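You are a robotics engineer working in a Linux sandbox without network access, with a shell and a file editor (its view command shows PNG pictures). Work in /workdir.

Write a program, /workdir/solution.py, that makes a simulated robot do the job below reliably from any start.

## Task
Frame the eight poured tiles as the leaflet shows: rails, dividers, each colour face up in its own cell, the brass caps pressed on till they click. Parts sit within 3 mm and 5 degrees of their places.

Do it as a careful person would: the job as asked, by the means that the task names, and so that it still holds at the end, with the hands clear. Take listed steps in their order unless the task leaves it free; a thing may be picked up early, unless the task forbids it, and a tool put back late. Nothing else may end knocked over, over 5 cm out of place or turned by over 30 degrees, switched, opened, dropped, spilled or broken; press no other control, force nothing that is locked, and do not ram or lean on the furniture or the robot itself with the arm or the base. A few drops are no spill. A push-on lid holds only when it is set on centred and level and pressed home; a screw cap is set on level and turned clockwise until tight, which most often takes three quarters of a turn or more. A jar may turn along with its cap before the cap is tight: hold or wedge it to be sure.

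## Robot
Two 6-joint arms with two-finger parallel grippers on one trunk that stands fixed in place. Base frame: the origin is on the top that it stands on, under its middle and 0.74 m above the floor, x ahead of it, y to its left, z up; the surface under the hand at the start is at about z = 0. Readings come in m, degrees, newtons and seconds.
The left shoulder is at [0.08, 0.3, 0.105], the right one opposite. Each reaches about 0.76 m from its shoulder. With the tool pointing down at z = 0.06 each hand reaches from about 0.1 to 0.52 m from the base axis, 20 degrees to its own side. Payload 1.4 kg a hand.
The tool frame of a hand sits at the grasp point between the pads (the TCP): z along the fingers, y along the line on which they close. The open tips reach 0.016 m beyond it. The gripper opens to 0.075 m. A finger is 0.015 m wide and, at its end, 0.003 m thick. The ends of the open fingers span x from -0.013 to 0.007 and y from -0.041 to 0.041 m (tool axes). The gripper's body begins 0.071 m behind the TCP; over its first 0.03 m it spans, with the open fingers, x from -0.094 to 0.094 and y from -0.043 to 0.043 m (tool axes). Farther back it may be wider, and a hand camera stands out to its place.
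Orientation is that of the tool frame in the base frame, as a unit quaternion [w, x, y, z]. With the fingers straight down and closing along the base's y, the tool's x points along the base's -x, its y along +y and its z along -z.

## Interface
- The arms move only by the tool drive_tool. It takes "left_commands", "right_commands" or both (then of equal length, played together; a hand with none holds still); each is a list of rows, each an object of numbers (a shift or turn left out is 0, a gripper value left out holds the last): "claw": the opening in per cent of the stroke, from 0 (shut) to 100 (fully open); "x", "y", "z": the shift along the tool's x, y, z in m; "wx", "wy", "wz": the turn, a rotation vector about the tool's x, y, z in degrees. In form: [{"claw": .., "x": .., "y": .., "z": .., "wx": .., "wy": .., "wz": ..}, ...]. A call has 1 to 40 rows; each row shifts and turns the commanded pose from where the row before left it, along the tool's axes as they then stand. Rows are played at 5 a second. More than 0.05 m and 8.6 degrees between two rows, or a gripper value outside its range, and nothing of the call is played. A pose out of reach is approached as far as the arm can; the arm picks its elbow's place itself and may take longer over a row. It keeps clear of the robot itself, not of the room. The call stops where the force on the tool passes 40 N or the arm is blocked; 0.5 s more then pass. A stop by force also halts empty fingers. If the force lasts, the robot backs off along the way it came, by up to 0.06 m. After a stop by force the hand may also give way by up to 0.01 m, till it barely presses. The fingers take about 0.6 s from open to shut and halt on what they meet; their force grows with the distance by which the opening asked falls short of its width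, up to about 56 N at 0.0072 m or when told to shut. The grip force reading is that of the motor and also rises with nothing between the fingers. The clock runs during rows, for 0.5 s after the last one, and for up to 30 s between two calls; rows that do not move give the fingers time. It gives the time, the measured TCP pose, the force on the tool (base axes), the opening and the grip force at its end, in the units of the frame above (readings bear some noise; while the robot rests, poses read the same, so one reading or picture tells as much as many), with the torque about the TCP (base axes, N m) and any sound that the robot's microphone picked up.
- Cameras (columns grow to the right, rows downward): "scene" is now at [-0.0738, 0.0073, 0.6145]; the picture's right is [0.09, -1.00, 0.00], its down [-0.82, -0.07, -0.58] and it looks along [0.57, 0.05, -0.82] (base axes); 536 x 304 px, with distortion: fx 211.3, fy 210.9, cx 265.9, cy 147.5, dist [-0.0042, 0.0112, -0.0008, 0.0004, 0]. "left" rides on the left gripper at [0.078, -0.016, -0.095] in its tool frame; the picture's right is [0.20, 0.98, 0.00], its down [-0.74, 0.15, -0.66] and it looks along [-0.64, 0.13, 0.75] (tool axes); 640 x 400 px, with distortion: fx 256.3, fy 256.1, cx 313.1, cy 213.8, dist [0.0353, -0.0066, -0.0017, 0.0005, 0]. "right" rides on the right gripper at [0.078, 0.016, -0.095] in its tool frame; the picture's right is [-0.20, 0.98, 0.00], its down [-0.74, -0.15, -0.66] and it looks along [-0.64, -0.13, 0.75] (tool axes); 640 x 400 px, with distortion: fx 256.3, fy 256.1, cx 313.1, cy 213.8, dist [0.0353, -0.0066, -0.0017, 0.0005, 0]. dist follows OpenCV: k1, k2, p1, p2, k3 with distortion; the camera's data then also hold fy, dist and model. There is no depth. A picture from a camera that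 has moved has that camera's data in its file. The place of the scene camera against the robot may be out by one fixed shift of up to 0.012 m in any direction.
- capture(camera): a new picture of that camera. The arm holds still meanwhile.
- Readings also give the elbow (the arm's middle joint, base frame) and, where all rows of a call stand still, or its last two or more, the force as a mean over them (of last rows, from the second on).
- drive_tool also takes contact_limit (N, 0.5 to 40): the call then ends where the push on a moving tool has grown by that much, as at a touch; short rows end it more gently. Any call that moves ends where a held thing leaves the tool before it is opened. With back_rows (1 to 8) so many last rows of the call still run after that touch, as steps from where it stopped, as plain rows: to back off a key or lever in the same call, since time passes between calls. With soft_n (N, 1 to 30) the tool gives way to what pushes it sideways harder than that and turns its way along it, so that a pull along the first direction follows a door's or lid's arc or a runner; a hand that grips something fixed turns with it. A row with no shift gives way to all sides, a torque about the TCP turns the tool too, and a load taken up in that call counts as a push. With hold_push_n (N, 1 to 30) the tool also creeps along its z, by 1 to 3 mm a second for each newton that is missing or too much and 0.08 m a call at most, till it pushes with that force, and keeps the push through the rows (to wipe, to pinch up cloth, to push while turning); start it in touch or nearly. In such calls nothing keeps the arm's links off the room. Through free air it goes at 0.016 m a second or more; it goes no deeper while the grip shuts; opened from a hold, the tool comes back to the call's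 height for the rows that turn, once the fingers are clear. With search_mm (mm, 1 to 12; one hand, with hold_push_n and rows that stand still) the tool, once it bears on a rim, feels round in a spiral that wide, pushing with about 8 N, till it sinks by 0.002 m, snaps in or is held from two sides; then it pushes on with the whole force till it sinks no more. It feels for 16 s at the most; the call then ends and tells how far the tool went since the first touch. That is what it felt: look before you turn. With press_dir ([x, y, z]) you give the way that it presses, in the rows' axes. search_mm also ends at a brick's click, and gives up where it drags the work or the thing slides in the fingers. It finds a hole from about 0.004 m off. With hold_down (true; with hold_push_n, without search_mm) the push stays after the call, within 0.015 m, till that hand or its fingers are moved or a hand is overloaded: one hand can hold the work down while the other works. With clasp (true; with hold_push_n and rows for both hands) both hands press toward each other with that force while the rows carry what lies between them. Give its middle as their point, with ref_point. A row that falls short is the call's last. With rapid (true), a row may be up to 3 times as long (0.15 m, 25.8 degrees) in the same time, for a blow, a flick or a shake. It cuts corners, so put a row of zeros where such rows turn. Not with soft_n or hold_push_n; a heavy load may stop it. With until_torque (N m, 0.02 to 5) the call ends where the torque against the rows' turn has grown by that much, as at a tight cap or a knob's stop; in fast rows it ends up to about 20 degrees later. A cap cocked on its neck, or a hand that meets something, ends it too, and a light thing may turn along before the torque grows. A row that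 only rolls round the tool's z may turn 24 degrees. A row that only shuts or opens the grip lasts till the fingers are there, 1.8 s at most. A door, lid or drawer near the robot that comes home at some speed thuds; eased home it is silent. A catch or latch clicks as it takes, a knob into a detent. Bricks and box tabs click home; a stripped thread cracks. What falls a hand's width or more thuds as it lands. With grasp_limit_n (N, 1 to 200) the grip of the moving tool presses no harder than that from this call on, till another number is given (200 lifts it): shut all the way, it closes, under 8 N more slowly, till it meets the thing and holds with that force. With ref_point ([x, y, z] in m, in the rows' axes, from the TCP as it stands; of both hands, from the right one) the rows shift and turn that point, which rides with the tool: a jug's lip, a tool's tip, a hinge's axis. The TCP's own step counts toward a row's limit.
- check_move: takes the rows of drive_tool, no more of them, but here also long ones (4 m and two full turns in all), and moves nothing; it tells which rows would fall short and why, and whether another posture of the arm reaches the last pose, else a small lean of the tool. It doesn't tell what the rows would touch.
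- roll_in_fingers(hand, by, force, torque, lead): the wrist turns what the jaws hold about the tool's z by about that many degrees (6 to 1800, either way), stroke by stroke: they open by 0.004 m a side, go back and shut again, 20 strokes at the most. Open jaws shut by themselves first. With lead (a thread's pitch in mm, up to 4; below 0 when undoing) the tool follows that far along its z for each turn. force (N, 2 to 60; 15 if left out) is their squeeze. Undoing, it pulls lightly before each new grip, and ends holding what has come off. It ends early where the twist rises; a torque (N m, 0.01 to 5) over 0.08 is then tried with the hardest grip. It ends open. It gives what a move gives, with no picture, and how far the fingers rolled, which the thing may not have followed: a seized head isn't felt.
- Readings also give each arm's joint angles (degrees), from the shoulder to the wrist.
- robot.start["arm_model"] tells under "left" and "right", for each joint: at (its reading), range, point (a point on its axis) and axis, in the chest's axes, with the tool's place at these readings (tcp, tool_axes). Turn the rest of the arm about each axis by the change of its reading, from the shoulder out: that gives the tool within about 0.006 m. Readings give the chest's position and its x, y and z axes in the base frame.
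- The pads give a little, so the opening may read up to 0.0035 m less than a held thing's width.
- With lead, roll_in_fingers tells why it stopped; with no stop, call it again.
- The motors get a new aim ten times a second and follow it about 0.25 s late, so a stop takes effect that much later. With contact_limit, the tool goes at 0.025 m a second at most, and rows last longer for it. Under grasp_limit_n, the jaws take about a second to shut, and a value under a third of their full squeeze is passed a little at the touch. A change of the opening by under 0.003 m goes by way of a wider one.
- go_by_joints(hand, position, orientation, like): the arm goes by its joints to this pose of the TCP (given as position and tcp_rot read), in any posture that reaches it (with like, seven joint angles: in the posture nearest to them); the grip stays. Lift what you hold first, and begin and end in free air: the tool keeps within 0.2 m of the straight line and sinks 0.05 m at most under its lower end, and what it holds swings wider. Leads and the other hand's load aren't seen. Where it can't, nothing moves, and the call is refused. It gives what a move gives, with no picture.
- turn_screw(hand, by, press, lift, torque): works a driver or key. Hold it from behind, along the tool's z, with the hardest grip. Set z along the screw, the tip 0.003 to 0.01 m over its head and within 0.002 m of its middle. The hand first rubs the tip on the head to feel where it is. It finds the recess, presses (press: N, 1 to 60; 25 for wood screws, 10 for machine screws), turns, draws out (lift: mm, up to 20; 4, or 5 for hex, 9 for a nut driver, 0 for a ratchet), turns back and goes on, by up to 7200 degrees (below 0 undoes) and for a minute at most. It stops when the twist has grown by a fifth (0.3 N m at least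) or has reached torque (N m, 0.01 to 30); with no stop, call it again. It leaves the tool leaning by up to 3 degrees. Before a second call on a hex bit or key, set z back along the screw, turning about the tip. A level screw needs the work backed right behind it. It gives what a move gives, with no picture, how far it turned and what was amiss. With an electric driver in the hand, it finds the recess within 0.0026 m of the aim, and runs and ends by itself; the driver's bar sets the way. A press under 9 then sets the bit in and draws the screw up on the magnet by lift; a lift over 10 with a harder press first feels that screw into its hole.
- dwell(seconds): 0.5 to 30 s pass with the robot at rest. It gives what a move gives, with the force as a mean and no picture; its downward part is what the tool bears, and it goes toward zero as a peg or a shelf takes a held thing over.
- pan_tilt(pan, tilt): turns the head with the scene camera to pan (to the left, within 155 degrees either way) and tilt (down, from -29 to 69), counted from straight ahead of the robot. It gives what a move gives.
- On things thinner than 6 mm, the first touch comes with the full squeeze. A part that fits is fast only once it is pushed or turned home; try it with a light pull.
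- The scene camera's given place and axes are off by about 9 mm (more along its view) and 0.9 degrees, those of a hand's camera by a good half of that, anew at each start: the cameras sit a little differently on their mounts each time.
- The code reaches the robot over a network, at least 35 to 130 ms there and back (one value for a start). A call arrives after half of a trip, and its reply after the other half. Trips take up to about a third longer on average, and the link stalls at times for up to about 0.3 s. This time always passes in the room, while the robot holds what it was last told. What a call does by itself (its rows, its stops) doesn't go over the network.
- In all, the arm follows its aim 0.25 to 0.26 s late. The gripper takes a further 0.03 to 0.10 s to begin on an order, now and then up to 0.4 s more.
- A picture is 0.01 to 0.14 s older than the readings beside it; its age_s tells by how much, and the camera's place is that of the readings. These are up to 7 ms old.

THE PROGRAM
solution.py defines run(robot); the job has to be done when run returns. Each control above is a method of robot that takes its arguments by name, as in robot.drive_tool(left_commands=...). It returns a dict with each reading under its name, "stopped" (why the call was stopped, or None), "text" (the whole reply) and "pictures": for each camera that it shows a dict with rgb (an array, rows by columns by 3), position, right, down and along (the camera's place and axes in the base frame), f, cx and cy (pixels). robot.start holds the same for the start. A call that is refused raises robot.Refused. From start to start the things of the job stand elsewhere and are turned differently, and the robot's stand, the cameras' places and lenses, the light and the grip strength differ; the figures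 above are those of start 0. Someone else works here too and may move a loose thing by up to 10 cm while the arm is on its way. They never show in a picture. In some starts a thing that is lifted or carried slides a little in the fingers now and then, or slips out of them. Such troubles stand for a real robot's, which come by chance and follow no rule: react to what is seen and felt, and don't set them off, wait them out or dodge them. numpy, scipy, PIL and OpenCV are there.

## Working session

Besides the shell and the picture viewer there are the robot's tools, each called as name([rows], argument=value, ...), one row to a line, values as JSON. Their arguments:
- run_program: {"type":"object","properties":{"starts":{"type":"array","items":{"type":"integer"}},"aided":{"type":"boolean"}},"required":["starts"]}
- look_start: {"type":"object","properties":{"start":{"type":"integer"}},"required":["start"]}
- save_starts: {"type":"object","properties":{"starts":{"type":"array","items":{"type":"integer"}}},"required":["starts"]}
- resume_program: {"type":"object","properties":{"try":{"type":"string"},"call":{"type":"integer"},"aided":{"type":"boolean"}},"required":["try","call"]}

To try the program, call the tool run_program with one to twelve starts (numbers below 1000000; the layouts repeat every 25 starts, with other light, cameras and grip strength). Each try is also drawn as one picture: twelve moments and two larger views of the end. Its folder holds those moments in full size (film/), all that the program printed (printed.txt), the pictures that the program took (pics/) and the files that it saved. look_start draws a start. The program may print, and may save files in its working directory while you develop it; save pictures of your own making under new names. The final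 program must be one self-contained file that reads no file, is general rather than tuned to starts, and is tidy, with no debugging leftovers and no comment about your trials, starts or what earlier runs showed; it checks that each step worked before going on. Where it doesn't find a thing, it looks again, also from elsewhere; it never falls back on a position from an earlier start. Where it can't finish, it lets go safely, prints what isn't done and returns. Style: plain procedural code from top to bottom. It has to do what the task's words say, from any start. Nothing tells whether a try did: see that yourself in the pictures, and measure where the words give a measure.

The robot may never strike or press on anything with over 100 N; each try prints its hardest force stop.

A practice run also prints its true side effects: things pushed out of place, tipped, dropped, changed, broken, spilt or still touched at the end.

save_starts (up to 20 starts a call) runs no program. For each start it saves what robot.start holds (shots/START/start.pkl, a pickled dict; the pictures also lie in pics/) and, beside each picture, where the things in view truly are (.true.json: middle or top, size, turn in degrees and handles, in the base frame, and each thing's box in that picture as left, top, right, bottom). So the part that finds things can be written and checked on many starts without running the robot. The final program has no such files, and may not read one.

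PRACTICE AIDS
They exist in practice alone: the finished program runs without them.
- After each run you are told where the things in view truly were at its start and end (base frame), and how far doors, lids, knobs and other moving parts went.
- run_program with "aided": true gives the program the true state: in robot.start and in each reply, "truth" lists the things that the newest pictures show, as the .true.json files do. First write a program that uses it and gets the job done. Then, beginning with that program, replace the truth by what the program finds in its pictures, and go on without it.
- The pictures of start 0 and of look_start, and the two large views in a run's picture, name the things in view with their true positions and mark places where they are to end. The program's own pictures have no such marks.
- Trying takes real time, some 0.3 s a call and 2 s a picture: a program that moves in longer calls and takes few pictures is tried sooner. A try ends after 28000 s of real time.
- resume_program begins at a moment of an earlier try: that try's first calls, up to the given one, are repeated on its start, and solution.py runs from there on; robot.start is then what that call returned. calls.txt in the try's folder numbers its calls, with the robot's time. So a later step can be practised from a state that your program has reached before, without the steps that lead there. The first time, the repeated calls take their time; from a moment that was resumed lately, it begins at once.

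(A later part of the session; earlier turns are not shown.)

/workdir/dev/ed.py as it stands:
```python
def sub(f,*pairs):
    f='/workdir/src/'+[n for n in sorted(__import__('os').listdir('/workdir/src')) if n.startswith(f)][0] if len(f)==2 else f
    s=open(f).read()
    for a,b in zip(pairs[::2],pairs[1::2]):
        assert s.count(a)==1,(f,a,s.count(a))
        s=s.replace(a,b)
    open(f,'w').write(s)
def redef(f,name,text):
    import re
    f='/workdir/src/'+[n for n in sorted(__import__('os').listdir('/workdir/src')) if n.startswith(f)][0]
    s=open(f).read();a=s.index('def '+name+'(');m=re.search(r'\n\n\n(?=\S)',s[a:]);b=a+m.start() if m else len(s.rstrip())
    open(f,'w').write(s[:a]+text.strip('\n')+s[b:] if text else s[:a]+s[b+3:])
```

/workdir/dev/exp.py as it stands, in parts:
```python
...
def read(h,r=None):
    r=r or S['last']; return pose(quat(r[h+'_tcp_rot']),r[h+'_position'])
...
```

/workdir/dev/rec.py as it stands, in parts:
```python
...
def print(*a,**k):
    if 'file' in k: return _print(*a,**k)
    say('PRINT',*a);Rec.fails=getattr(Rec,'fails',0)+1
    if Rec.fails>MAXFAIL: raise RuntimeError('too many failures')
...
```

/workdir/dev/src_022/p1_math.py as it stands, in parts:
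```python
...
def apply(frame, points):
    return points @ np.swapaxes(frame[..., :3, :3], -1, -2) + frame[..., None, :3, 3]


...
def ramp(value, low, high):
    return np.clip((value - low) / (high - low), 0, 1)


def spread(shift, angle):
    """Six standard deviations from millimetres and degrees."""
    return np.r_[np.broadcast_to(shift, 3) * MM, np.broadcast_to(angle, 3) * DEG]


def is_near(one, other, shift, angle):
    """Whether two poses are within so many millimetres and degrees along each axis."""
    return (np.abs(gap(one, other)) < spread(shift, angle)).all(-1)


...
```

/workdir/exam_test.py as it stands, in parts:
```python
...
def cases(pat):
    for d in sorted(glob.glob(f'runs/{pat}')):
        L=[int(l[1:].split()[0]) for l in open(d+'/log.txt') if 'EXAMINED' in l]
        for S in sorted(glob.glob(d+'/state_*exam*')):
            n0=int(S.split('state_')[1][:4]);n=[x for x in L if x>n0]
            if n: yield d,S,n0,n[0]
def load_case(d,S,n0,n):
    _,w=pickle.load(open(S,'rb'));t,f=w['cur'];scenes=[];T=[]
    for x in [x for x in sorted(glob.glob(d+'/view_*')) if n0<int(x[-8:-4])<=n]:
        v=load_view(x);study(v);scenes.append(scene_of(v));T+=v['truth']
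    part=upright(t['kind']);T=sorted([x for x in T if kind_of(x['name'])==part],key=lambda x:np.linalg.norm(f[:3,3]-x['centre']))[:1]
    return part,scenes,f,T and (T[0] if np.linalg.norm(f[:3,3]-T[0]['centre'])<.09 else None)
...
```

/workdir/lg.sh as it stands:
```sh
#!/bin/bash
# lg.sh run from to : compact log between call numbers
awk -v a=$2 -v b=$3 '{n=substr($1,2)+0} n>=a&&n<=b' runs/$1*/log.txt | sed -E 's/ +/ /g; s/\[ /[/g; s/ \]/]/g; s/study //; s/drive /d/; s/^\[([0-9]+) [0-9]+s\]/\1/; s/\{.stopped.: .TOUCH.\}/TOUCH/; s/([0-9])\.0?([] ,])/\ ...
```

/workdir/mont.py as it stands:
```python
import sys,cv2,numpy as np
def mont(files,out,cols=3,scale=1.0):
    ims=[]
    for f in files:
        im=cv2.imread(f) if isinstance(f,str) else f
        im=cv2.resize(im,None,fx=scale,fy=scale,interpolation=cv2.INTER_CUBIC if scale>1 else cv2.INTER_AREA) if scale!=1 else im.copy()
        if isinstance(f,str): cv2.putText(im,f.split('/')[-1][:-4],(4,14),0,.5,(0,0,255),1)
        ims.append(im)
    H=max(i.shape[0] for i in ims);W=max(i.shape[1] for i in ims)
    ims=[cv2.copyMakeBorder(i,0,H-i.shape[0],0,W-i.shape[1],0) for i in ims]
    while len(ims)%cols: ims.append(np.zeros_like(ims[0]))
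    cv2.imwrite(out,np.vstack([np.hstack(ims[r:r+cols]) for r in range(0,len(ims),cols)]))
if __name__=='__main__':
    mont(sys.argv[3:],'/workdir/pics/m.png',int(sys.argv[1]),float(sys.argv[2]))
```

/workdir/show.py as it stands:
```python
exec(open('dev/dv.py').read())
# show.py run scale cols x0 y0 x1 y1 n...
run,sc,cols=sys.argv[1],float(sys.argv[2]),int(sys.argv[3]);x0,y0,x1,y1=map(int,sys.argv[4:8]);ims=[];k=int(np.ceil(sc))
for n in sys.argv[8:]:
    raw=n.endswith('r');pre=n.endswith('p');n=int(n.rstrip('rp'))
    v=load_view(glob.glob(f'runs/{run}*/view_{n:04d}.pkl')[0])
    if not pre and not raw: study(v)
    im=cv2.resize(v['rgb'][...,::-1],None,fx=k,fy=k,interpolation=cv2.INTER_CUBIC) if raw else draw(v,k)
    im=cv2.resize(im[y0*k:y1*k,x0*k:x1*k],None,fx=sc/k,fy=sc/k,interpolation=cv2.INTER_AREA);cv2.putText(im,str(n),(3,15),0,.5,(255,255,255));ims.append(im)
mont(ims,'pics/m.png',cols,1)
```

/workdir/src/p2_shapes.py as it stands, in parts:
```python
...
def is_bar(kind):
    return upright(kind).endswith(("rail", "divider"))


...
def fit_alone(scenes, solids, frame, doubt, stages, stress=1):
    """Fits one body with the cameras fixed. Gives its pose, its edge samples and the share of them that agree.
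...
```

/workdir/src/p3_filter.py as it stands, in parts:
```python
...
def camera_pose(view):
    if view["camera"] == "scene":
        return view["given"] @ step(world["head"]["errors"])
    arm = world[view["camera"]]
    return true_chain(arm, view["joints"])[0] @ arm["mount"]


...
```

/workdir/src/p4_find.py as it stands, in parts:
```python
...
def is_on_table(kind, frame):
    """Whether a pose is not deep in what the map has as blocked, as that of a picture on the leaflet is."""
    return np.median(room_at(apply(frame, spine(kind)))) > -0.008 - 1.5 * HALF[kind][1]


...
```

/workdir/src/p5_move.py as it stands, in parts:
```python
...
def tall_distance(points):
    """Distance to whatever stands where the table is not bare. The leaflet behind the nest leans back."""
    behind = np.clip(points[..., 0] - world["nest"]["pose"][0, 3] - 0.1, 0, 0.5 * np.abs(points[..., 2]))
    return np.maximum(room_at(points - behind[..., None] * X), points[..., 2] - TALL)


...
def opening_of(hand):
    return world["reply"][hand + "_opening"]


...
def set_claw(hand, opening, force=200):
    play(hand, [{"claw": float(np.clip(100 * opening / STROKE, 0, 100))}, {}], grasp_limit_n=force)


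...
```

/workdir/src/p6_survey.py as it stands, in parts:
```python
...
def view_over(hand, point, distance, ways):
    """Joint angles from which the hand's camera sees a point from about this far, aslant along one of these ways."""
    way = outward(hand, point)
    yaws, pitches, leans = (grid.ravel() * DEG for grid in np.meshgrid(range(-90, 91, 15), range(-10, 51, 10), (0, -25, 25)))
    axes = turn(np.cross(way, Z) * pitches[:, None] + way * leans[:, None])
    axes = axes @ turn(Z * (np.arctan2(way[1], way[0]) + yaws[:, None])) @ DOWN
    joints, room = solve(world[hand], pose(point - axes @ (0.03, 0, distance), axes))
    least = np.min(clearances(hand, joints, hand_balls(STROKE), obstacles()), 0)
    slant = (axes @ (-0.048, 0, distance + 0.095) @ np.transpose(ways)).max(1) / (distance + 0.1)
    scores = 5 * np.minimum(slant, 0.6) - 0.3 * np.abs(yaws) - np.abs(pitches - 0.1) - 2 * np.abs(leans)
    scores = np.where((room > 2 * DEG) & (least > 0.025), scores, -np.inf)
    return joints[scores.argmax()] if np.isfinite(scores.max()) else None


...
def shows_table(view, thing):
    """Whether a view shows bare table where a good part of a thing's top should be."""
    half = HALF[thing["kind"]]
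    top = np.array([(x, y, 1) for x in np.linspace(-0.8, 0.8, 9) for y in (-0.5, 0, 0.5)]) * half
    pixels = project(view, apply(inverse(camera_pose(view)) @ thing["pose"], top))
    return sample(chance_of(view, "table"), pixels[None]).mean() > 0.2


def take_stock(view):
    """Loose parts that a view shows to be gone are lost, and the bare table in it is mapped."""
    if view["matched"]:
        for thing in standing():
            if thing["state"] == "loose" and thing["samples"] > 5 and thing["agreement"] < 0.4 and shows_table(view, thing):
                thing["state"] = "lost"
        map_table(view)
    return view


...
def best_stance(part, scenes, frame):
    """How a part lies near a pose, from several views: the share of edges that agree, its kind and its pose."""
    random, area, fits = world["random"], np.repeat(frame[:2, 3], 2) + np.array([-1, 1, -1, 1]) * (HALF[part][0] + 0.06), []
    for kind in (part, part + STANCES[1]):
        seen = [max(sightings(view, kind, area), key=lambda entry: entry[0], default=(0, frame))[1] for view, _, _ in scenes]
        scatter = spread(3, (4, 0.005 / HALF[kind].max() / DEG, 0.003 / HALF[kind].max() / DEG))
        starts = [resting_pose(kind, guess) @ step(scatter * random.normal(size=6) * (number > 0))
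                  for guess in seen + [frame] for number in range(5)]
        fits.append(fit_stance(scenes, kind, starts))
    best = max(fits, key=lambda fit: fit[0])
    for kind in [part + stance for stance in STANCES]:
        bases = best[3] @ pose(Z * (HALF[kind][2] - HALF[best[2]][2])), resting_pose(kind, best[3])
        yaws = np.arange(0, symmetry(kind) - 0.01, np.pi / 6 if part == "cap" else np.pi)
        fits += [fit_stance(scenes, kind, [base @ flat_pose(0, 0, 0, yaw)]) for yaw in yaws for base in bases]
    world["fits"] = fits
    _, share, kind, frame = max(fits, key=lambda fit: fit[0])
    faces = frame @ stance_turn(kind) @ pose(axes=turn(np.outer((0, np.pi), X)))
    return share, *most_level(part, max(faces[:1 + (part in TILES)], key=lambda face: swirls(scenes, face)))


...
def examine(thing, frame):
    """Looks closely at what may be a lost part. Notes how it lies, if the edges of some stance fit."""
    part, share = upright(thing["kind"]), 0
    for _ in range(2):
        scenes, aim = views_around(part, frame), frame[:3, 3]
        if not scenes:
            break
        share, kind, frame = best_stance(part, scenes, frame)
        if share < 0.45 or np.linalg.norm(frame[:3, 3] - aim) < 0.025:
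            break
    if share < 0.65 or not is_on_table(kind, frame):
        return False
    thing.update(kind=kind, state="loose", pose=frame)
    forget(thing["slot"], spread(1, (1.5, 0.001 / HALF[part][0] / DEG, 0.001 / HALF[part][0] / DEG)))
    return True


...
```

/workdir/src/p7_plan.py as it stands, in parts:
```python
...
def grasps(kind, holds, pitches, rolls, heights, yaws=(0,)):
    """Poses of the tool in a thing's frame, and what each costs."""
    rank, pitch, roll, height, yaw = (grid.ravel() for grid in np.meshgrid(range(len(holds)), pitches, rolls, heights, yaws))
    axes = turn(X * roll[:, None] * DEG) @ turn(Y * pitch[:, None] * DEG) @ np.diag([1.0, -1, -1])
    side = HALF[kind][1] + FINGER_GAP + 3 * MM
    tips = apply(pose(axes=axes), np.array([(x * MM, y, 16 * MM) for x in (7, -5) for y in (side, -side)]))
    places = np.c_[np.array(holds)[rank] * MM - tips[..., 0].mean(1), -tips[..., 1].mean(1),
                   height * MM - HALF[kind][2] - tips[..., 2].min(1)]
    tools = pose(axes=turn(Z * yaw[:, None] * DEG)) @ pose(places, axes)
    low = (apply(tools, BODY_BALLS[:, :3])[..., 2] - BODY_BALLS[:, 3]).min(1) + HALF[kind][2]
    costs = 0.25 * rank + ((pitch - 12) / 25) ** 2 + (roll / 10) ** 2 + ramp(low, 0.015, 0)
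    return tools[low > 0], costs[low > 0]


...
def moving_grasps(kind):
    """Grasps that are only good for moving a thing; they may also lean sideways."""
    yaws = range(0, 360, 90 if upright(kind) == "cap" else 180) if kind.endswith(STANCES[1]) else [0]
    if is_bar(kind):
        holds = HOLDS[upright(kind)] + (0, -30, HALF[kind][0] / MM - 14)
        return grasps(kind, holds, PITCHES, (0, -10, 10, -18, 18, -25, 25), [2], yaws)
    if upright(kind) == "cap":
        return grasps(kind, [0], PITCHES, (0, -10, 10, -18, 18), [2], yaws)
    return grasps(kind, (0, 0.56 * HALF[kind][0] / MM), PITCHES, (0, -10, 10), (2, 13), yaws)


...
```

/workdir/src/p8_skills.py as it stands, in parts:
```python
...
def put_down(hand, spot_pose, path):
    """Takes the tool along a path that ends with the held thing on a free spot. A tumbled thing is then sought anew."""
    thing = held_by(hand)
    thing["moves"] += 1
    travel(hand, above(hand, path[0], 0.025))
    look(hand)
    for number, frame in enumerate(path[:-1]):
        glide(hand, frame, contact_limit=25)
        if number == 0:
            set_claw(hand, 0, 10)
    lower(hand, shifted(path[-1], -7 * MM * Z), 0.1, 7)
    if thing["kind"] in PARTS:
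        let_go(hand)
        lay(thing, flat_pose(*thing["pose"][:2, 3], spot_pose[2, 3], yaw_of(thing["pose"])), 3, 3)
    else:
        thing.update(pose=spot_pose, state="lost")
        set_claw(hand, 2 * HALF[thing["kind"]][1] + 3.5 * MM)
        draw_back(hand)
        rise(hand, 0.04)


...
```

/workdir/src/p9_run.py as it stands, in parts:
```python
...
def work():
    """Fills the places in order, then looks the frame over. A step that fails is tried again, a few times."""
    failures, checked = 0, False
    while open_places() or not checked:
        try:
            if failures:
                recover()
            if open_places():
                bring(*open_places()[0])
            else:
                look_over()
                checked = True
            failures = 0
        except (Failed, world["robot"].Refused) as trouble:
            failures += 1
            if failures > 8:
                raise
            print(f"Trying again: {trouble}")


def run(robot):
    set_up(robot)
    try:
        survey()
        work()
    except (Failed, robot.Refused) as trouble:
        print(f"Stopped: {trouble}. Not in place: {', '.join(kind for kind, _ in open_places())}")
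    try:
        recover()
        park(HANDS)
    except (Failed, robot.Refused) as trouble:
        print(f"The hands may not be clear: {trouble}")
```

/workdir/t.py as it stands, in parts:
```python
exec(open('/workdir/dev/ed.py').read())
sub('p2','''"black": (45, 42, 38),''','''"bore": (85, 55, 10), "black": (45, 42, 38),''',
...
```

```bash
cd /workdir; for r in 147 143; do echo "#### $r"; ./lg.sh 025_start$r 0 9999 200| grep -E "PART|PUT|PEEK|EXAMINED|PRINT|plan |real|F the"; cat runs/025_start$r/printed.txt | head -20; done
```

```text
#### 147
28 === PART short divider 1
28 plan short divider on its side [469 -183] rR c1.2 p24 [711 -273 6]
39 PUT short divider on its side 1 [711 -273 6]
44 PEEK low [699.6 -259.5 14.6] [([0.698, -0.308, 0.008], -98, 64)]
46 PEEK open [700.1 -260.5 15.7] [([0.705, -0.309, 0.005], -98, 0)]
48 PEEK back [683.4 -266.5 17.3] [([0.705, -0.309, 0.005], -98, 0)]
57 EXAMINED True short divider [722 -275 3] tilt 1 from [719 -276] [([0.705, -0.309, 0.005], -98, 0)]
57 === PART short divider 2
57 plan short divider upside down [437 -183] lR c3.1 p40 [34 -121 5]
69 PUT short divider upside down 7 [34 -121 5]
81 PEEK low [63 -107.9 15.6] [([-0.009, -0.152, 0.011], -154, 172)]
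83 PEEK open [63.3 -107.9 15.5] [([-0.015, -0.15, 0.005], -147, 180)]
85 PEEK back [71.8 -104.7 32.6] [([-0.015, -0.15, 0.005], -147, 180)]
95 EXAMINED True short divider upside down [-6 -132 5] tilt 1 from [-5 -132] [([-0.015, -0.15, 0.005], -147, 180)]
95 plan short divider upside down [-6 -132] lR c3.8 p45 [345 2 18]
107 PUT short divider upside down 7 [345 2 18]
119 PEEK low [359.3 30.9 30.7] [([0.33, -0.037, 0.029], -120, 11)]
121 PEEK open [359.7 31.3 30.7] [([0.331, -0.035, 0.018], -120, 0)]
123 PEEK back [365.5 39.6 47.7] [([0.331, -0.035, 0.018], -120, 0)]
132 EXAMINED True short divider [339 -9 18] tilt 0 from [338 -7] [([0.331, -0.035, 0.018], -120, 0)]
132 === PART long divider 1
132 plan long divider on its side [356 -258] rR c2.7 p10 [349 -266 6]
144 PUT long divider 1 [349 -266 6]
149 PEEK low [303.6 -276.8 17.8] [([0.336, -0.293, 0.005], 12, 0)]
151 plan long divider on its side [348 -265] rR c5.4 p20 [120 18 6]
162 PUT long divider 1 [120 18 6]
167 PEEK low [115.8 -28.8 19.8] [([0.115, 0.001, 0.005], 84, 0)]
169 plan long divider on its side [120 22] lR c2.1 p8 [388 558 6]
181 PUT long divider on its side 1 [388 558 6]
186 PEEK low [342.8 543.4 18.1] [([0.397, 0.528, 0.008], 180, 59)]
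188 PEEK open [342.7 543.8 19.9] [([0.397, 0.537, 0.005], 179, 0)]
190 PEEK back [339.8 526.4 21] [([0.397, 0.537, 0.005], 179, 0)]
199 EXAMINED True long divider [391 567 5] tilt 0 from [395 566] [([0.397, 0.537, 0.005], 179, 0)]
199 === PART long rail 2
199 plan long rail upside down [185 37] lR c0 p-18 [169 39 6]
210 PUT long rail upside down 7 [169 39 6]
222 PEEK low [170.1 159.9 18.6] [([0.162, 0.004, 0.013], -93, 177)]
224 PEEK open [170.4 160.4 18.7] [([0.162, 0.005, 0.006], -93, 180)]
226 PEEK back [171.3 170.7 35] [([0.162, 0.005, 0.006], -93, 180)]
235 EXAMINED True long rail upside down [168 28 6] tilt 1 from [169 26] [([0.162, 0.005, 0.006], -93, 180)]
235 plan long rail upside down [168 28] rR c0.2 p-0 [208 38 6]
247 PUT long rail upside down 7 [208 38 6]
259 PEEK low [197.5 -81.3 18.9] [([0.204, 0.026, 0.015], 83, 3)]
261 PEEK open [197.6 -81.5 19] [([0.204, 0.025, 0.006], 83, 0)]
263 PEEK back [197 -91.1 34.7] [([0.204, 0.025, 0.006], 83, 0)]
272 EXAMINED True long rail [210 48 6] tilt 0 from [209 44] [([0.204, 0.025, 0.006], 83, 0)]
272 === PART short divider 1
272 plan short divider on its side [339 -9] rR c1.3 p8 [394 -236 6]
283 PUT short divider on its side 1 [394 -236 6]
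288 PEEK low [407.8 -223.5 15.3] [([0.38, -0.264, 0.009], -173, 60)]
290 PEEK open [407.6 -224 16.4] [([0.38, -0.267, 0.008], -175, 61)]
292 PEEK back [403.3 -207.8 17.2] [([0.379, -0.262, 0.006], -175, 90)]
301 EXAMINED True short divider on its side [392 -235 6] tilt 3 from [395 -234] [([0.379, -0.262, 0.006], -175, 90)]
301 plan short divider on its side [392 -235] rR c2.6 p16 [370 2 19]
312 PUT short divider on its side 1 [370 2 19]
317 PEEK low [388.7 -1.8 28.3] [([0.363, -0.026, 0.021], -150, 30)]
319 PEEK open [387.7 -0.8 30.2] [([0.362, -0.023, 0.02], -146, 28)]
321 PEEK back [392.1 -18.3 31.5] [([0.363, -0.026, 0.018], -147, 0)]
330 EXAMINED True short divider [371 1 18] tilt 0 from [375 4] [([0.363, -0.026, 0.018], -147, 0)]
331 real 1210.9957189559937
#### 143
28 === PART long divider 2
28 plan long divider upside down [261 -42] lR c3.3 p-10 [227 -110 5]
41 PUT long divider upside down 7 [227 -110 5]
41 PRINT F no clear way for the left arm
42 PUT long divider upside down 1 [268 -60 5]
48 PEEK low [331 6.9 18.3] [([0.253, -0.064, 0.005], 47, 0)]
50 PEEK open [332.6 6.8 18] [([0.253, -0.064, 0.005], 47, 0)]
52 PEEK back [335.5 11 36.7] [([0.253, -0.064, 0.005], 47, 0)]
53 === PART short divider 1
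53 plan short divider on its side [452 60] lR c0.7 p24 [501 46 6]
64 PUT short divider on its side 1 [501 46 6]
69 PEEK low [485.2 40.9 16.1] [([0.489, 0.042, 0.009], -117, 66)]
71 PEEK open [486 40.5 17] [([0.498, 0.039, 0.005], -115, 0)]
73 PEEK back [474.8 55 17.7] [([0.498, 0.039, 0.005], -115, 0)]
82 EXAMINED True short divider [512 41 5] tilt 2 from [512 40] [([0.498, 0.039, 0.005], -115, 0)]
82 === PART short divider 2
82 plan short divider upside down [512 41] lR c3.1 p10 r-10 [488 77 5]
93 PUT short divider 1 [488 77 5]
98 PEEK low [501.7 83.1 21.8] [([0.472, 0.075, 0.006], -164, 7)]
100 plan short divider upside down [487 76] lR c0.1 p45 [443 38 5]
111 PUT short divider upside down 7 [443 38 5]
123 PEEK low [456.4 67.3 17.9] [([0.418, 0.008, 0.017], 61, 168)]
125 PEEK open [456.8 67.7 17.8] [([0.422, 0.005, 0.015], 56, 170)]
127 PEEK back [460.4 74.5 34.1] [([0.423, 0.003, 0.005], 55, 180)]
136 EXAMINED True short divider upside down [437 5 4] tilt 3 from [436 4] [([0.423, 0.003, 0.005], 55, 180)]
136 plan short divider upside down [437 5] lR c0.3 p45 [486 33 5]
139 PRINT F the short divider upside down is not where it was
139 === PART short rail 1
139 plan short rail on its side [315 87] lR c0.7 p16 [330 17 11]
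150 PUT short rail on its side 1 [330 17 11]
155 PEEK low [319 36.7 29.3] [([0.316, 0.014, 0.023], 155, 66)]
157 PEEK open [318.9 36.5 29.2] [([0.316, 0.014, 0.023], 155, 66)]
159 PEEK back [321 55.5 29.2] [([0.316, 0.032, 0.022], 154, 66)]
168 EXAMINED False short rail on its side [330 17 11] tilt 0 from [410 -14] [([0.428, 0.007, 0.097], -166, 14)]
174 EXAMINED False short rail on its side [330 17 11] tilt 0 from [382 -34] [([0.389, -0.006, 0.098], -172, 18)]
186 EXAMINED False short rail on its side [330 17 11] tilt 0 from [400 -86] [([0.388, -0.016, 0.075], -151, 42)]
192 EXAMINED False short rail on its side [330 17 11] tilt 0 from [330 17] [([0.348, 0.024, 0.099], 173, 12)]
200 EXAMINED False short rail on its side [330 17 11] tilt 0 from [450 76] [([0.458, 0.059, 0.103], 148, 6)]
212 EXAMINED False short rail on its side [330 17 11] tilt 0 from [429 84] [([0.405, 0.036, 0.116], 168, 9)]
222 EXAMINED False short rail on its side [330 17 11] tilt 0 from [211 64] [([0.209, 0.036, 0.115], 118, 6)]
230 EXAMINED False short rail on its side [330 17 11] tilt 0 from [314 -130] [([0.298, 0.125, 0.006], 0, 0)]
245 EXAMINED False short rail on its side [330 17 11] tilt 0 from [744 92] [([0.666, 0.07, 0.163], 158, 34)]
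253 EXAMINED False short rail on its side [330 17 11] tilt 0 from [676 128] [([0.615, 0.096, 0.092], 95, 30)]
259 EXAMINED False short rail on its side [330 17 11] tilt 0 from [639 96] [([0.598, 0.073, 0.11], 117, 22)]
267 EXAMINED False short rail on its side [330 17 11] tilt 0 from [604 -38] [([0.576, -0.005, 0.105], 176, 27)]
273 EXAMINED False short rail on its side [330 17 11] tilt 0 from [678 -90] [([0.638, -0.039, 0.085], -168, 40)]
281 EXAMINED True short rail upside down [488 271 5] tilt 1 from [486 274] [([0.496, 0.27, 0.102], 175, 7)]
281 plan short rail upside down [488 271] lR c0.9 p-18 [516 147 6]
284 PRINT F the short rail upside down is not where it was
284 === PART short divider 1
284 plan short divider on its side [612 95] lR c5.1 p34 r-10 [557 117 6]
295 PUT short divider 1 [557 117 6]
300 PEEK low [530.4 116.5 28.4] [([0.548, 0.112, 0.017], -1, 12)]
302 plan short divider on its side [563 113] lR c0.7 p24 [556 157 6]
305 plan short divider on its side [561 116] lR c0.7 p24 [571 114 6]
316 PUT short divider on its side 1 [571 114 6]
321 PEEK low [567.9 129.2 14.9] [([0.553, 0.114, 0.011], 44, 65)]
323 PEEK open [568.2 129.4 15.7] [([0.556, 0.109, 0.009], 46, 60)]
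325 PEEK back [551.4 133.9 20.4] [([0.551, 0.112, 0.006], 48, 90)]
340 EXAMINED True short divider upside down [495 72 4] tilt 1 from [564 114] [([0.551, 0.112, 0.006], 48, 90)]
340 plan short divider upside down [495 72] lR c3 p34 [459 42 5]
351 PUT short divider upside down 7 [459 42 5]
363 PEEK low [469.3 69.9 17.6] [([0.434, 0.007, 0.013], -114, 8)]
365 PEEK open [470.3 70.1 17.9] [([0.434, 0.001, 0.005], -116, 0)]
367 PEEK back [473.3 77.1 33.3] [([0.551, 0.112, 0.006], 48, 90)]
376 EXAMINED True short divider [448 4 4] tilt 3 from [446 6] [([0.434, 0.001, 0.005], -116, 0)]
377 real 1753.7481384277344
```

```bash
cd /workdir; export OPENBLAS_NUM_THREADS=1; ./lg.sh 025_start149 325 362 220;./lg.sh 025_start149 780 830 220; python3 show.py 025_start149 1 2 0 0 640 400 344 346 348 790 793 801
```

```text
326 r 0.94 cam 0.3 held 9:1.00:0.88 slid [0 0 0] off [2 -1.7 24 -0.1 -0.3 -0.8] 
328 r 0.92 cam 0.3 held 9:0.78:0.88 slid [0 0 0] off [-0.3 0.5 11.3 0.1 0 0.4] 
329 dr 6 14 6 F [-0.4, -1.5, 0.5] op 0.0147 TOUCH
330 dr 4 9.1 6 F [0.5, -1, -0.4] op 0.0147 TOUCH
331 r 0.89 cam 0.2 held 7:1.00:0.88 slid [0 0 0] off [-0.1 0.3 5.3 -0.2 -0 0.5] 
331 WIGGLE 3.0
332 dr 22 3.3 20 F [2.5, 1.6, 2.3] op 0.0147 
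333 dr 2 4.7 6 F [-1.1, -1.5, -2.4] op 0.0147 {'stopped': 'TOUCH', 'heard': 'snap'}
334 dr 2 3.6 6 F [0.9, 0.4, 2.7] op 0.0147 TOUCH
335 r 0.90 cam 0.3 held 9:1.00:0.88 slid [-0 0 0.1] off [0.3 0.1 0.4 -0.1 0.3 -0.3] 
336 dr 2 0 200 F [-0.3, -0.3, -0.2] op 0.0216 
338 dr 2 0 200 F [0.8, 0, 0.6] op 0.0749 
339 r 0.93 cam 0.6 ['cream:19:0.32']
339 SITS True 18 0.83 0.77 0.78 [0.4 0.1 0 -0 -0 0.1] 
339 === BRING long divider [0 0]
339 SEARCH cream [618.76 360.79 9.99]
342 l 0.00 cam 0 
344 l 0.86 cam 1.4 
346 l 0.82 cam 0.9 ['board:16:0.31']
348 l 0.00 cam 0 
348 EXAMINED False cream [619 361 10] tilt 0 from [618 360] [([0.607, 0.359, 0.01], 21, 0)]
350 l 0.88 cam 0.7 
352 l 0.77 cam 0.9 ['board:29:0.31']
354 l 0.00 cam 0 
356 l 0.94 cam 0.5 
358 l 0.80 cam 0.6 ['board:16:0.25']
360 l 0.00 cam 0 
360 EXAMINED False cream [619 361 10] tilt 0 from [592 356] [([0.607, 0.359, 0.01], 21, 0)]
362 s 0.97 cam 0.3 
780 l 0.00 cam 0 
782 l 0.83 cam 0.5 ['long rail:30:0.40']
784 l 0.00 cam 0 
786 l 0.00 cam 0 
788 l 0.83 cam 0.6 ['board:16:0.19', 'cap:16:0.44']
790 l 0.00 cam 0 
790 EXAMINED True cream [620 360 10] tilt 0 from [576 368] [([0.607, 0.359, 0.01], 21, 0)]
790 plan cream [620 360] lR c4.9 p29 r10 [518 464 10]
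791 dl 2 0 200 F [3.3, 0.2, 0.2] op 0.0719 
793 l 0.89 cam 0.7 
794 dl 2 0 200 F [-0.4, 0.3, -0.7] op 0.0609 
796 l 0.87 cam 0.6 
798 dl 3 12.9 12 F [-7.3, -2.4, -0.8] op 0.0609 
799 dl 2 0 200 F [-3.6, -1.2, -0.3] op 0.0506 
799 pinch [1.8 0.9 16.3] op [0.0506, 0.075]
801 l 0.88 cam 0.2 held 106:0.41:0.52 slid [1 0.6 0] ['cream:106:0.41']
801 REFIT cream 0.41 0.41 [0 0 0 0 0 0]
801 PUT cream 1 [518 464 10]
803 l 0.00 cam 0 held 106:0.35:0.24 slid [0 0 -0] ['cream:106:0.35']
804 dl 8 32.1 7 F [-1.9, -0.9, 1] op 0.0505 TOUCH
805 dl 2 7.9 7 F [-2.3, -1.3, 1.1] op 0.0505 TOUCH
806 dl 2 0 200 F [-2, 0.2, 1.4] op 0.0606 
807 plan cream [518 465] l c0.1 p15 
808 dl 2 0 200 F [0.4, 0.3, 0] op 0.0713 
810 l 0.82 cam 0.4 
811 dl 2 0 200 F [-2.4, -0.9, -1.8] op 0.0607 
813 l 0.72 cam 0.1 
815 dl 3 9.1 12 F [3.7, 0.6, 0.6] op 0.0607 
816 dl 2 0 200 F [-0.6, 0.2, 0.3] op 0.0491 
816 pinch [1.9 0.8 20.3] op [0.0491, 0.075]
818 l 0.00 cam 0 held 81:0.95:0.92 slid [0.8 0.1 -0.3] 
820 l 0.98 cam 0.5 held 80:0.90:0.92 slid [0.2 -0.2 0.2] off [0.7 -0.6 24.1 -0.1 0.3 -0.2] true z 48 t0 
822 l 0.98 cam 0.4 held 79:0.89:0.88 slid [0 -0 0] off [0.3 -0.3 15.9 -0.1 0.4 -0.1] true z 40 t0 
823 dl 7 18.5 6 F [0.3, 0.4, -0.2] op 0.0491 TOUCH
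824 dl 1 2.5 6 F [0.2, 0.3, 0] op 0.0491 TOUCH
825 l 0.99 cam 0.3 held 51:0.98:0.88 slid [-0.1 -0.1 -0.8] off [1.4 -0.5 -0.7 -0.3 -1 -0.1] true z 23 t0 
826 dl 2 0 200 F [-1.7, 1.9, 0.3] op 0.0548 
828 dl 2 0 200 F [0.9, -0.3, -0.1] op 0.0748 
829 l 0.97 cam 1.3 
829 SITS True 68 0.91 0.85 0.81 [0.5 0.1 0 0 -0 0.4] true z 23 t0
829 === BRING green [32 -96]
829 plan green [374 267] l c1.6 p25 
830 dl 2 0 200 F [0.2, 0.2, -0.4] op 0.0718 
```

View /workdir/pics/m.png

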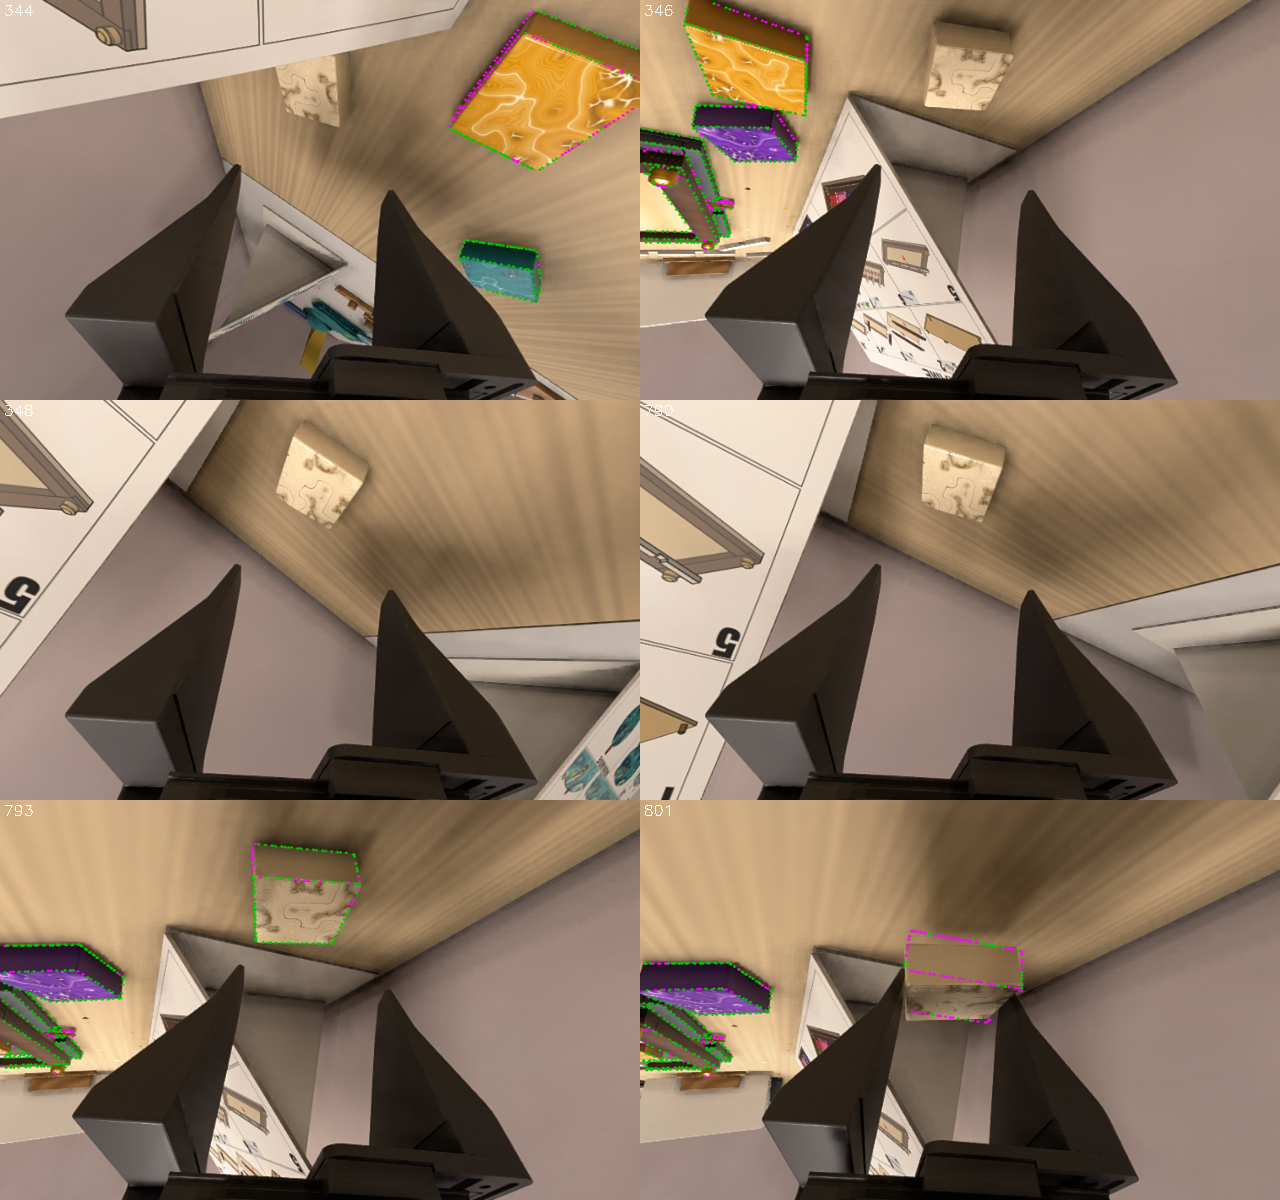

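```bash
cd /workdir; cat exam_test.py; cat plan_test.py
```

```text
exec(open('dev/dv.py').read())
def cases(pat):
    for d in sorted(glob.glob(f'runs/{pat}')):
        L=[int(l[1:].split()[0]) for l in open(d+'/log.txt') if 'EXAMINED' in l]
        for S in sorted(glob.glob(d+'/state_*exam*')):
            n0=int(S.split('state_')[1][:4]);n=[x for x in L if x>n0]
            if n: yield d,S,n0,n[0]
def load_case(d,S,n0,n):
    _,w=pickle.load(open(S,'rb'));t,f=w['cur'];scenes=[];T=[]
    for x in [x for x in sorted(glob.glob(d+'/view_*')) if n0<int(x[-8:-4])<=n]:
        v=load_view(x);study(v);scenes.append(scene_of(v));T+=v['truth']
    part=upright(t['kind']);T=sorted([x for x in T if kind_of(x['name'])==part],key=lambda x:np.linalg.norm(f[:3,3]-x['centre']))[:1]
    return part,scenes,f,T and (T[0] if np.linalg.norm(f[:3,3]-T[0]['centre'])<.09 else None)
if __name__=='__main__':
  for i,(d,S,n0,n) in enumerate(cases(sys.argv[1])):
    if i%int(sys.argv[2])!=int(sys.argv[3]): continue
    part=upright(pickle.load(open(S,'rb'))[1]['cur'][0]['kind'])
    if len(sys.argv)>4 and not any(a in part or a=='tile' and part in TILES or a==f'{d[-3:]}:{n}' for a in sys.argv[4:]): continue
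    part,scenes,f,T=load_case(d,S,n0,n)
    if not scenes: continue
    t0=time.time();share,kind,F=best_stance(part,scenes,f)
    M=[max((x[0] for x in world['fits'] if x[2]==part+s),default=0) for s in STANCES]
    ex=''
    if part in TILES:
        U=F@stance_turn(kind);ex=f"sw {swirls(scenes,U)*1000:.1f} {swirls(scenes,U@pose(axes=turn(X*np.pi)))*1000:.1f}"
    print(f"{d[-3:]}:{n} {part} {STANCES.index(kind[len(part):])} {share:.2f} {np.round(M).astype(int)} z{F[2,3]*1000:.0f} t{np.degrees(np.arccos(min(1,F[2,2]))):.0f} | "+(f"z{T['centre'][2]*1000:.0f} t{T['tilt']}" if T else '-'),ex,flush=True)
    pickle.dump((kind,F),open(f'{d}/fit_{n}.pkl','wb'))
exec(open('dev/dv.py').read())
# plan_test.py state files: can every loose part be planned, with the frame as built so far?
for f in sys.argv[1:]:
    world.update(pickle.load(open(f,'rb'))[1]);world['long divider']=world['things'][10];t0=time.time();out=[]
    for h in HANDS: world[h]['awkward']=[]
    for kind,place in open_places():
        if not loose(kind): out.append(kind+' LOST');continue
        t=min(loose(kind),key=lambda t:min(make_plan(t,place)['cost'],20));p=choose_plan(t,place,HANDS)
        if p['cost']>3 or 'spot' in p: out.append(f"{kind}@{t['pose'][0,3]*1000:.0f},{t['pose'][1,3]*1000:.0f} {desc(p)}")
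        if np.isinf(p['cost']):
            o=blocker_of(t,place);out.append('blocker '+(o['kind']+' '+desc(choose_plan(o,dict(open_places())[o['kind']],HANDS,t)) if o else 'NONE'))
        t.update(state='set',place=place,pose=world['board']['pose']@place)
    print(f.split('/')[1],f'{time.time()-t0:.0f}s',' | '.join(out),flush=True)
```

```bash
cd /workdir; export OPENBLAS_NUM_THREADS=1; (python3 exam_test.py '025_start149' 2 0 > a.txt 2>&1 &  python3 exam_test.py '025_start149' 2 1 > b.txt 2>&1; wait); sort a.txt b.txt
```

```text
149:348 cream 0 0.64 [ 40 -44  36] z8 t1 | z10 t0 sw 10.4 0.0
149:360 cream 0 0.64 [ 77 -89  78] z9 t1 | z10 t0 sw 12.5 0.0
149:368 cream 1 0.34 [-45 -31 -80] z41 t12 | - sw 0.0 -1.8
149:374 cream 1 0.37 [-39 -32 -48] z53 t9 | - sw 0.0 -0.1
149:38 cap 0 0.96 [33 18 16] z7 t1 | - 
149:385 cream 2 0.26 [-60 -76 -58] z14 t14 | - sw 0.0 -0.1
149:396 cream 1 0.41 [-38 -21 -53] z39 t19 | - sw 0.0 -2.7
149:402 cream 1 0.39 [-39 -25 -39] z45 t7 | - sw 0.0 -2.6
149:412 cream 1 0.46 [-22 -10 -25] z57 t1 | - sw 0.0 -0.3
149:418 cream 1 0.45 [-25 -15 -30] z57 t1 | - sw 0.0 -0.9
149:426 cream 0 0.42 [-18 -34 -18] z19 t0 | - sw 3.2 0.0
149:432 cream 1 0.39 [-68 -26 -69] z30 t2 | - sw 2.3 0.0
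149:446 cream 0 0.44 [-10 -69 -11] z6 t5 | - sw 1.3 0.0
149:452 cream 0 0.39 [-14 -29 -16] z7 t8 | - sw 2.2 0.0
149:463 cream 2 0.33 [-35 -35 -45] z30 t15 | - sw 0.0 -0.0
149:469 cream 1 0.42 [-20 -18 -69] z40 t1 | - sw 39.0 4.5
149:477 cream 1 0.37 [-23 -22 -24] z43 t4 | - sw 63.6 0.0
149:48 cap 0 0.93 [32 21  9] z7 t1 | - 
149:489 cream 1 0.26 [-103 -100 -113] z38 t11 | - sw -0.9 -1.7
149:497 cream 1 0.34 [-32 -27 -70] z26 t6 | - sw 0.2 0.0
149:503 cream 1 0.40 [-32 -16 -49] z34 t5 | - sw 1.7 0.0
149:515 cream 1 0.25 [-74 -51 -74] z25 t10 | - sw 0.0 0.0
149:744 cream 0 0.64 [ 46 -30  44] z10 t1 | z10 t0 sw 14.0 0.0
149:756 cream 0 0.64 [ 77 -98  75] z9 t1 | z10 t0 sw 12.9 0.0
149:769 cream 1 0.23 [-86 -58 -78] z30 t9 | - sw 0.0 0.0
149:775 cream 1 0.21 [-130  -75 -167] z25 t6 | - sw 0.0 -0.3
149:790 cream 0 0.61 [  62 -103   65] z9 t0 | z10 t0 sw 12.8 0.0
```

```bash
cd /workdir; export OPENBLAS_NUM_THREADS=1; cat > exam_views.py <<'E'
exec(open('exam_test.py').read().split("if __name__")[0])
for i,(d,S,n0,n) in enumerate(cases(sys.argv[1])):
    if i%int(sys.argv[2])!=int(sys.argv[3]): continue
    part,scenes,f,T=load_case(d,S,n0,n)
    if not scenes: continue
    scenes=scenes[:3]
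    share,kind,F=best_stance(part,scenes,f)
    per=[fit_alone([s],SHAPES[kind],F,np.diag(spread(.3,.3)**2),((3,1),),4 if is_bar(kind) else 1)[1:] for s in scenes]
    near=T and np.linalg.norm(F[:2,3]-T['centre'][:2])<.04
    print(f"{share:.2f} {'T' if near else '-'} {is_on_table(kind,F)} {d[5:8]}_{d[-3:]}:{n} {kind} "+' '.join(f'{c}:{s:.2f}' for c,s in per),flush=True)
E
(timeout 560 python3 exam_views.py '02[345]_*' 2 0 > a.txt 2>&1 &  timeout 560 python3 exam_views.py '02[345]_*' 2 1 > b.txt 2>&1; wait); sort a.txt b.txt | awk '$1>0.42 && $1<0.85'; cat a.txt b.txt | wc -l
```

```text
0.43 - True 025_143:200 short rail upside down 220:0.48 111:0.30 228:0.53
0.43 - True 025_143:253 short rail 138:0.39 194:0.56 199:0.41
0.44 - True 023_120:80 cream on its side 90:0.76 44:0.16 53:0.36
0.47 - True 023_112:199 cream on its side 59:0.51 103:0.48 39:0.59
0.49 - False 025_143:245 short rail 37:0.19 121:0.84 104:0.24
0.49 - True 023_112:217 cream 73:0.60 79:0.38 79:0.42
0.51 - True 023_120:120 long divider on its side 120:0.36 244:0.84 136:0.37
0.53 - True 023_113:56 short divider 142:0.61 109:0.42 185:0.62
0.56 - True 025_143:212 short rail 146:0.58 83:0.45 205:0.65
0.57 - True 023_111:270 short divider 103:0.67 124:0.60 185:0.73
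0.70 - True 023_114:92 cap upside down 29:0.93 34:0.50 30:0.77
0.75 - True 023_113:103 cap upside down 42:0.74 36:0.81 34:0.82
0.80 - True 023_114:219 cap on its side 25:0.88 20:0.80 33:0.82
0.81 T True 025_115:442 short divider 99:0.93 123:0.75 125:0.75
0.82 T True 023_117:54 cream 108:0.84 98:0.84 113:0.81
0.83 - True 023_113:129 cap upside down 35:0.86 35:0.83 34:0.85
0.83 T True 023_113:168 cream upside down 123:0.89 107:0.88 111:0.82
0.83 T True 023_113:80 green upside down 83:0.93 95:0.75 96:0.75
82
```

```bash
cd /workdir; ls -d runs/*| sed 's/runs\///' | tr '\n' ' '; grep -h "plan " runs/*/log.txt | grep -E " r-?(18|25)" | cut -c1-120 | head -30
```

```text
003_start18 004_start0 005_start0 005_start25 005_start50 005_start75 006_start100 006_start102 006_start118 007_start100 007_start101 007_start102 007_start103 007_start107 007_start111 007_start112 007_start115 007_start116 007_start118 007_start119 007_start121 009_start119 010_start100 011_start100 012_start100 013_start100 014_start100 015_start100 016_start100 016_start101 017_start100 017_start101 017_start102 017_start103 018_start103 019_start100 019_start102 019_start103 019_start104 019_start105 019_start106 020_start100 021_start104 022_start103 022_start105 022_start107 022_start108 022_start109 022_start110 023_start111 023_start112 023_start113 023_start114 023_start117 023_start120 024_start122 024_start123 024_start124 025_start115 025_start116 025_start143 025_start147 025_start148 025_start149 [363 566s] plan short divider [ 447. -346.] rR c8.7 p38 r-18 [ 375. -281.    5.]
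[311 520s] plan short divider [ 446. -346.] rR c8.2 p28 r-18 [ 250. -134.    5.]
[390 533s] plan short divider [ 499. -549.] rR c7.7 p14 r-18 [ 485. -446.    5.]
[337 531s] plan short divider [ 632. -365.] rR c6.3 p14 r18 [ 537. -307.    5.]
[372 595s] plan short divider [ 632. -365.] rR c6.4 p14 r18 [ 517. -292.    5.]
[220 580s] plan long divider [ 396. -344.] rR c9.2 p19 r-18 [210. 209.   5.]
[152 346s] plan short divider on its side [ 653. -344.] rR c8.4 p28 r-18 [ 300. -316.    6.]
```

```bash
cd /workdir; ./lg.sh 025_start149 70 95 260; cat > /tmp/e.py <<'E'
exec(open('/workdir/dev/ed.py').read())
sub('p7','''    costs = 0.25 * rank + ((pitch - 12) / 25) ** 2 + (roll / 10) ** 2 + ramp(low, 0.015, 0)
    return tools[low > 0], costs[low > 0]''','''    shut = np.array([(x * MM, y, 16 * MM) for x in (7, -5) for y in (HALF[kind][1], -HALF[kind][1])])
    bite = HALF[kind][2] - apply(tools, shut)[..., 2].reshape(-1, 2, 2).min(1).max(1)
    costs = 0.25 * rank + ((pitch - 12) / 25) ** 2 + (roll / 10) ** 2 + ramp(low, 0.015, 0)
    good = (low > 0) & (bite > 2 * MM)
    return tools[good], costs[good]''','(0, -10, 10, -18, 18, -25, 25)','(0, -10, 10, -18, 18)')
sub('p6','''    world["fits"] = fits
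''','','if share < 0.65 or not','if share < (0.55 if part in TILES else 0.62) or not',
'''            if thing["state"] == "loose" and thing["samples"] > 5 and thing["agreement"] < 0.4 and shows_table(view, thing):
                thing["state"] = "lost"''','''            near = view["camera"] == "scene" or is_near(camera_pose(view), thing["pose"], 250, 360)
            if near and thing["state"] == "loose" and thing["samples"] > 5 and thing["agreement"] < 0.4:
                thing["state"] = "lost" if shows_table(view, thing) else "loose"''',
'''    scores = 5 * np.minimum(slant, 0.6) - 0.3 * np.abs(yaws) - np.abs(pitches - 0.1) - 2 * np.abs(leans)
''','''    hidden = tall_distance(point - axes @ (-0.048, 0, distance + 0.095) * 0.5) < 0.01
    scores = 5 * np.minimum(slant, 0.6) - 0.3 * np.abs(yaws) - np.abs(pitches - 0.1) - 2 * np.abs(leans) - 3 * hidden
''')
sub('p8','set_claw(hand, 2 * HALF[thing["kind"]][1] + 3.5 * MM)','set_claw(hand, max(opening_of(hand), 2 * HALF[thing["kind"]][1] - MM) + 4.5 * MM)')
E
python3 /tmp/e.py; sed -i "s/    M=\[max.*/    M=[0]/" exam_test.py; export OPENBLAS_NUM_THREADS=1; python3 plan_test.py runs/025_start116/state_0028_bring.pkl runs/025_start116/state_0546_bring.pkl runs/025_start116/state_0578_bring.pkl runs/025_start149/state_0339_bring.pkl
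```

```text
70 dr 2 0 200 F [-1.8, -1.3, -1] op 0.0748 
72 r 0.96 cam 0.8 
72 SITS True 211 0.99 0.98 0.94 [0.6 0.5 0 0 -0.1 -0] true z 19 t0
72 === BRING long rail [-69 0]
72 plan long rail [517 8] l c0.8 p25 
73 dl 2 0 200 F [-0.6, 0.7, 1.1] op 0.0442 
76 l 0.94 cam 0.9 
77 dl 2 0 200 F [-3.2, 1.4, -0.4] op 0.0331 
79 l 0.92 cam 0.8 
81 dl 3 11.8 12 F [3.4, -0.3, 1] op 0.0331 
82 dl 1 1 12 F [-6.1, 2.4, -1.3] op 0.0331 
82 PRINT Trying again: the fingers did not get down around the long rail
83 === BRING long rail [-69 0]
83 plan long rail [517 9] l c0.5 p25 
84 dl 2 0 200 F [-0.9, 0.3, -1] op 0.044 
86 l 0.93 cam 0.3 
87 dl 2 0 200 F [-0.2, 0, -0.3] op 0.0333 
89 l 0.93 cam 1.4 
91 dl 3 11.4 12 F [-0.4, 1.6, 0.6] op 0.0333 
92 dl 2 0 200 F [-3.4, 1.4, -0.3] op 0.0212 
92 pinch [-62.4 -0.2 45.2] op [0.0212, 0.0748]
94 l 0.93 cam 0.2 held 155:0.88:0.91 slid [-0.5 -0.5 -0.2] 
025_start116 22s cap LOST | cap LOST | gold@162,377 l c5.0 p-5 | green@132,187 r c4.1 p40
025_start116 10s gold@162,377 lR c5.5 p-0 r10 | green@132,187 r c4.3 p40
025_start116 21s gold@139,369 NONE | blocker NONE | green@132,187 r c4.1 p40
025_start149 11s short divider@607,-203 r c4.1 p40 | short divider@534,-329 rR c4.0 p10 r-10 | cream LOST
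```

```bash
cd /workdir; cat > /tmp/e.py <<'E'
exec(open('/workdir/dev/ed.py').read())
sub('p9','''        except (Failed, world["robot"].Refused) as trouble:
            failures += 1''','''        except (Failed, ValueError, world["robot"].Refused) as trouble:
            failures += 1''','''    except (Failed, robot.Refused) as trouble:
        print(f"Stopped''','''    except (Failed, ValueError, robot.Refused) as trouble:
        print(f"Stopped''','''    except (Failed, robot.Refused) as trouble:
        print(f"The hands''','''    except (Failed, ValueError, robot.Refused) as trouble:
        print(f"The hands''')
E
python3 /tmp/e.py; cat dev/loader.py; cp dev/loader.py solution.py; cat build.py; python3 -c "exec(open('dev/dv.py').read()); print('ok')"; df -h /workdir | tail -1
```

```text
exec(open('/workdir/dev/dv.py').read())
exec(open('/workdir/dev/rec.py').read())
def body():
    survey();work();recover();park(HANDS);_print('ALL SET')
def run(robot):
    dev_run(robot,body)
import glob
s=''.join(open(f).read() for f in sorted(glob.glob('/workdir/src/p*.py')))
open('/workdir/solution.py','w').write(s);compile(s,'s','exec');print(len(s.splitlines()),'lines, longest',max(map(len,s.splitlines())))
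ok
/dev/vda        252G   14G   68G  17% /
```

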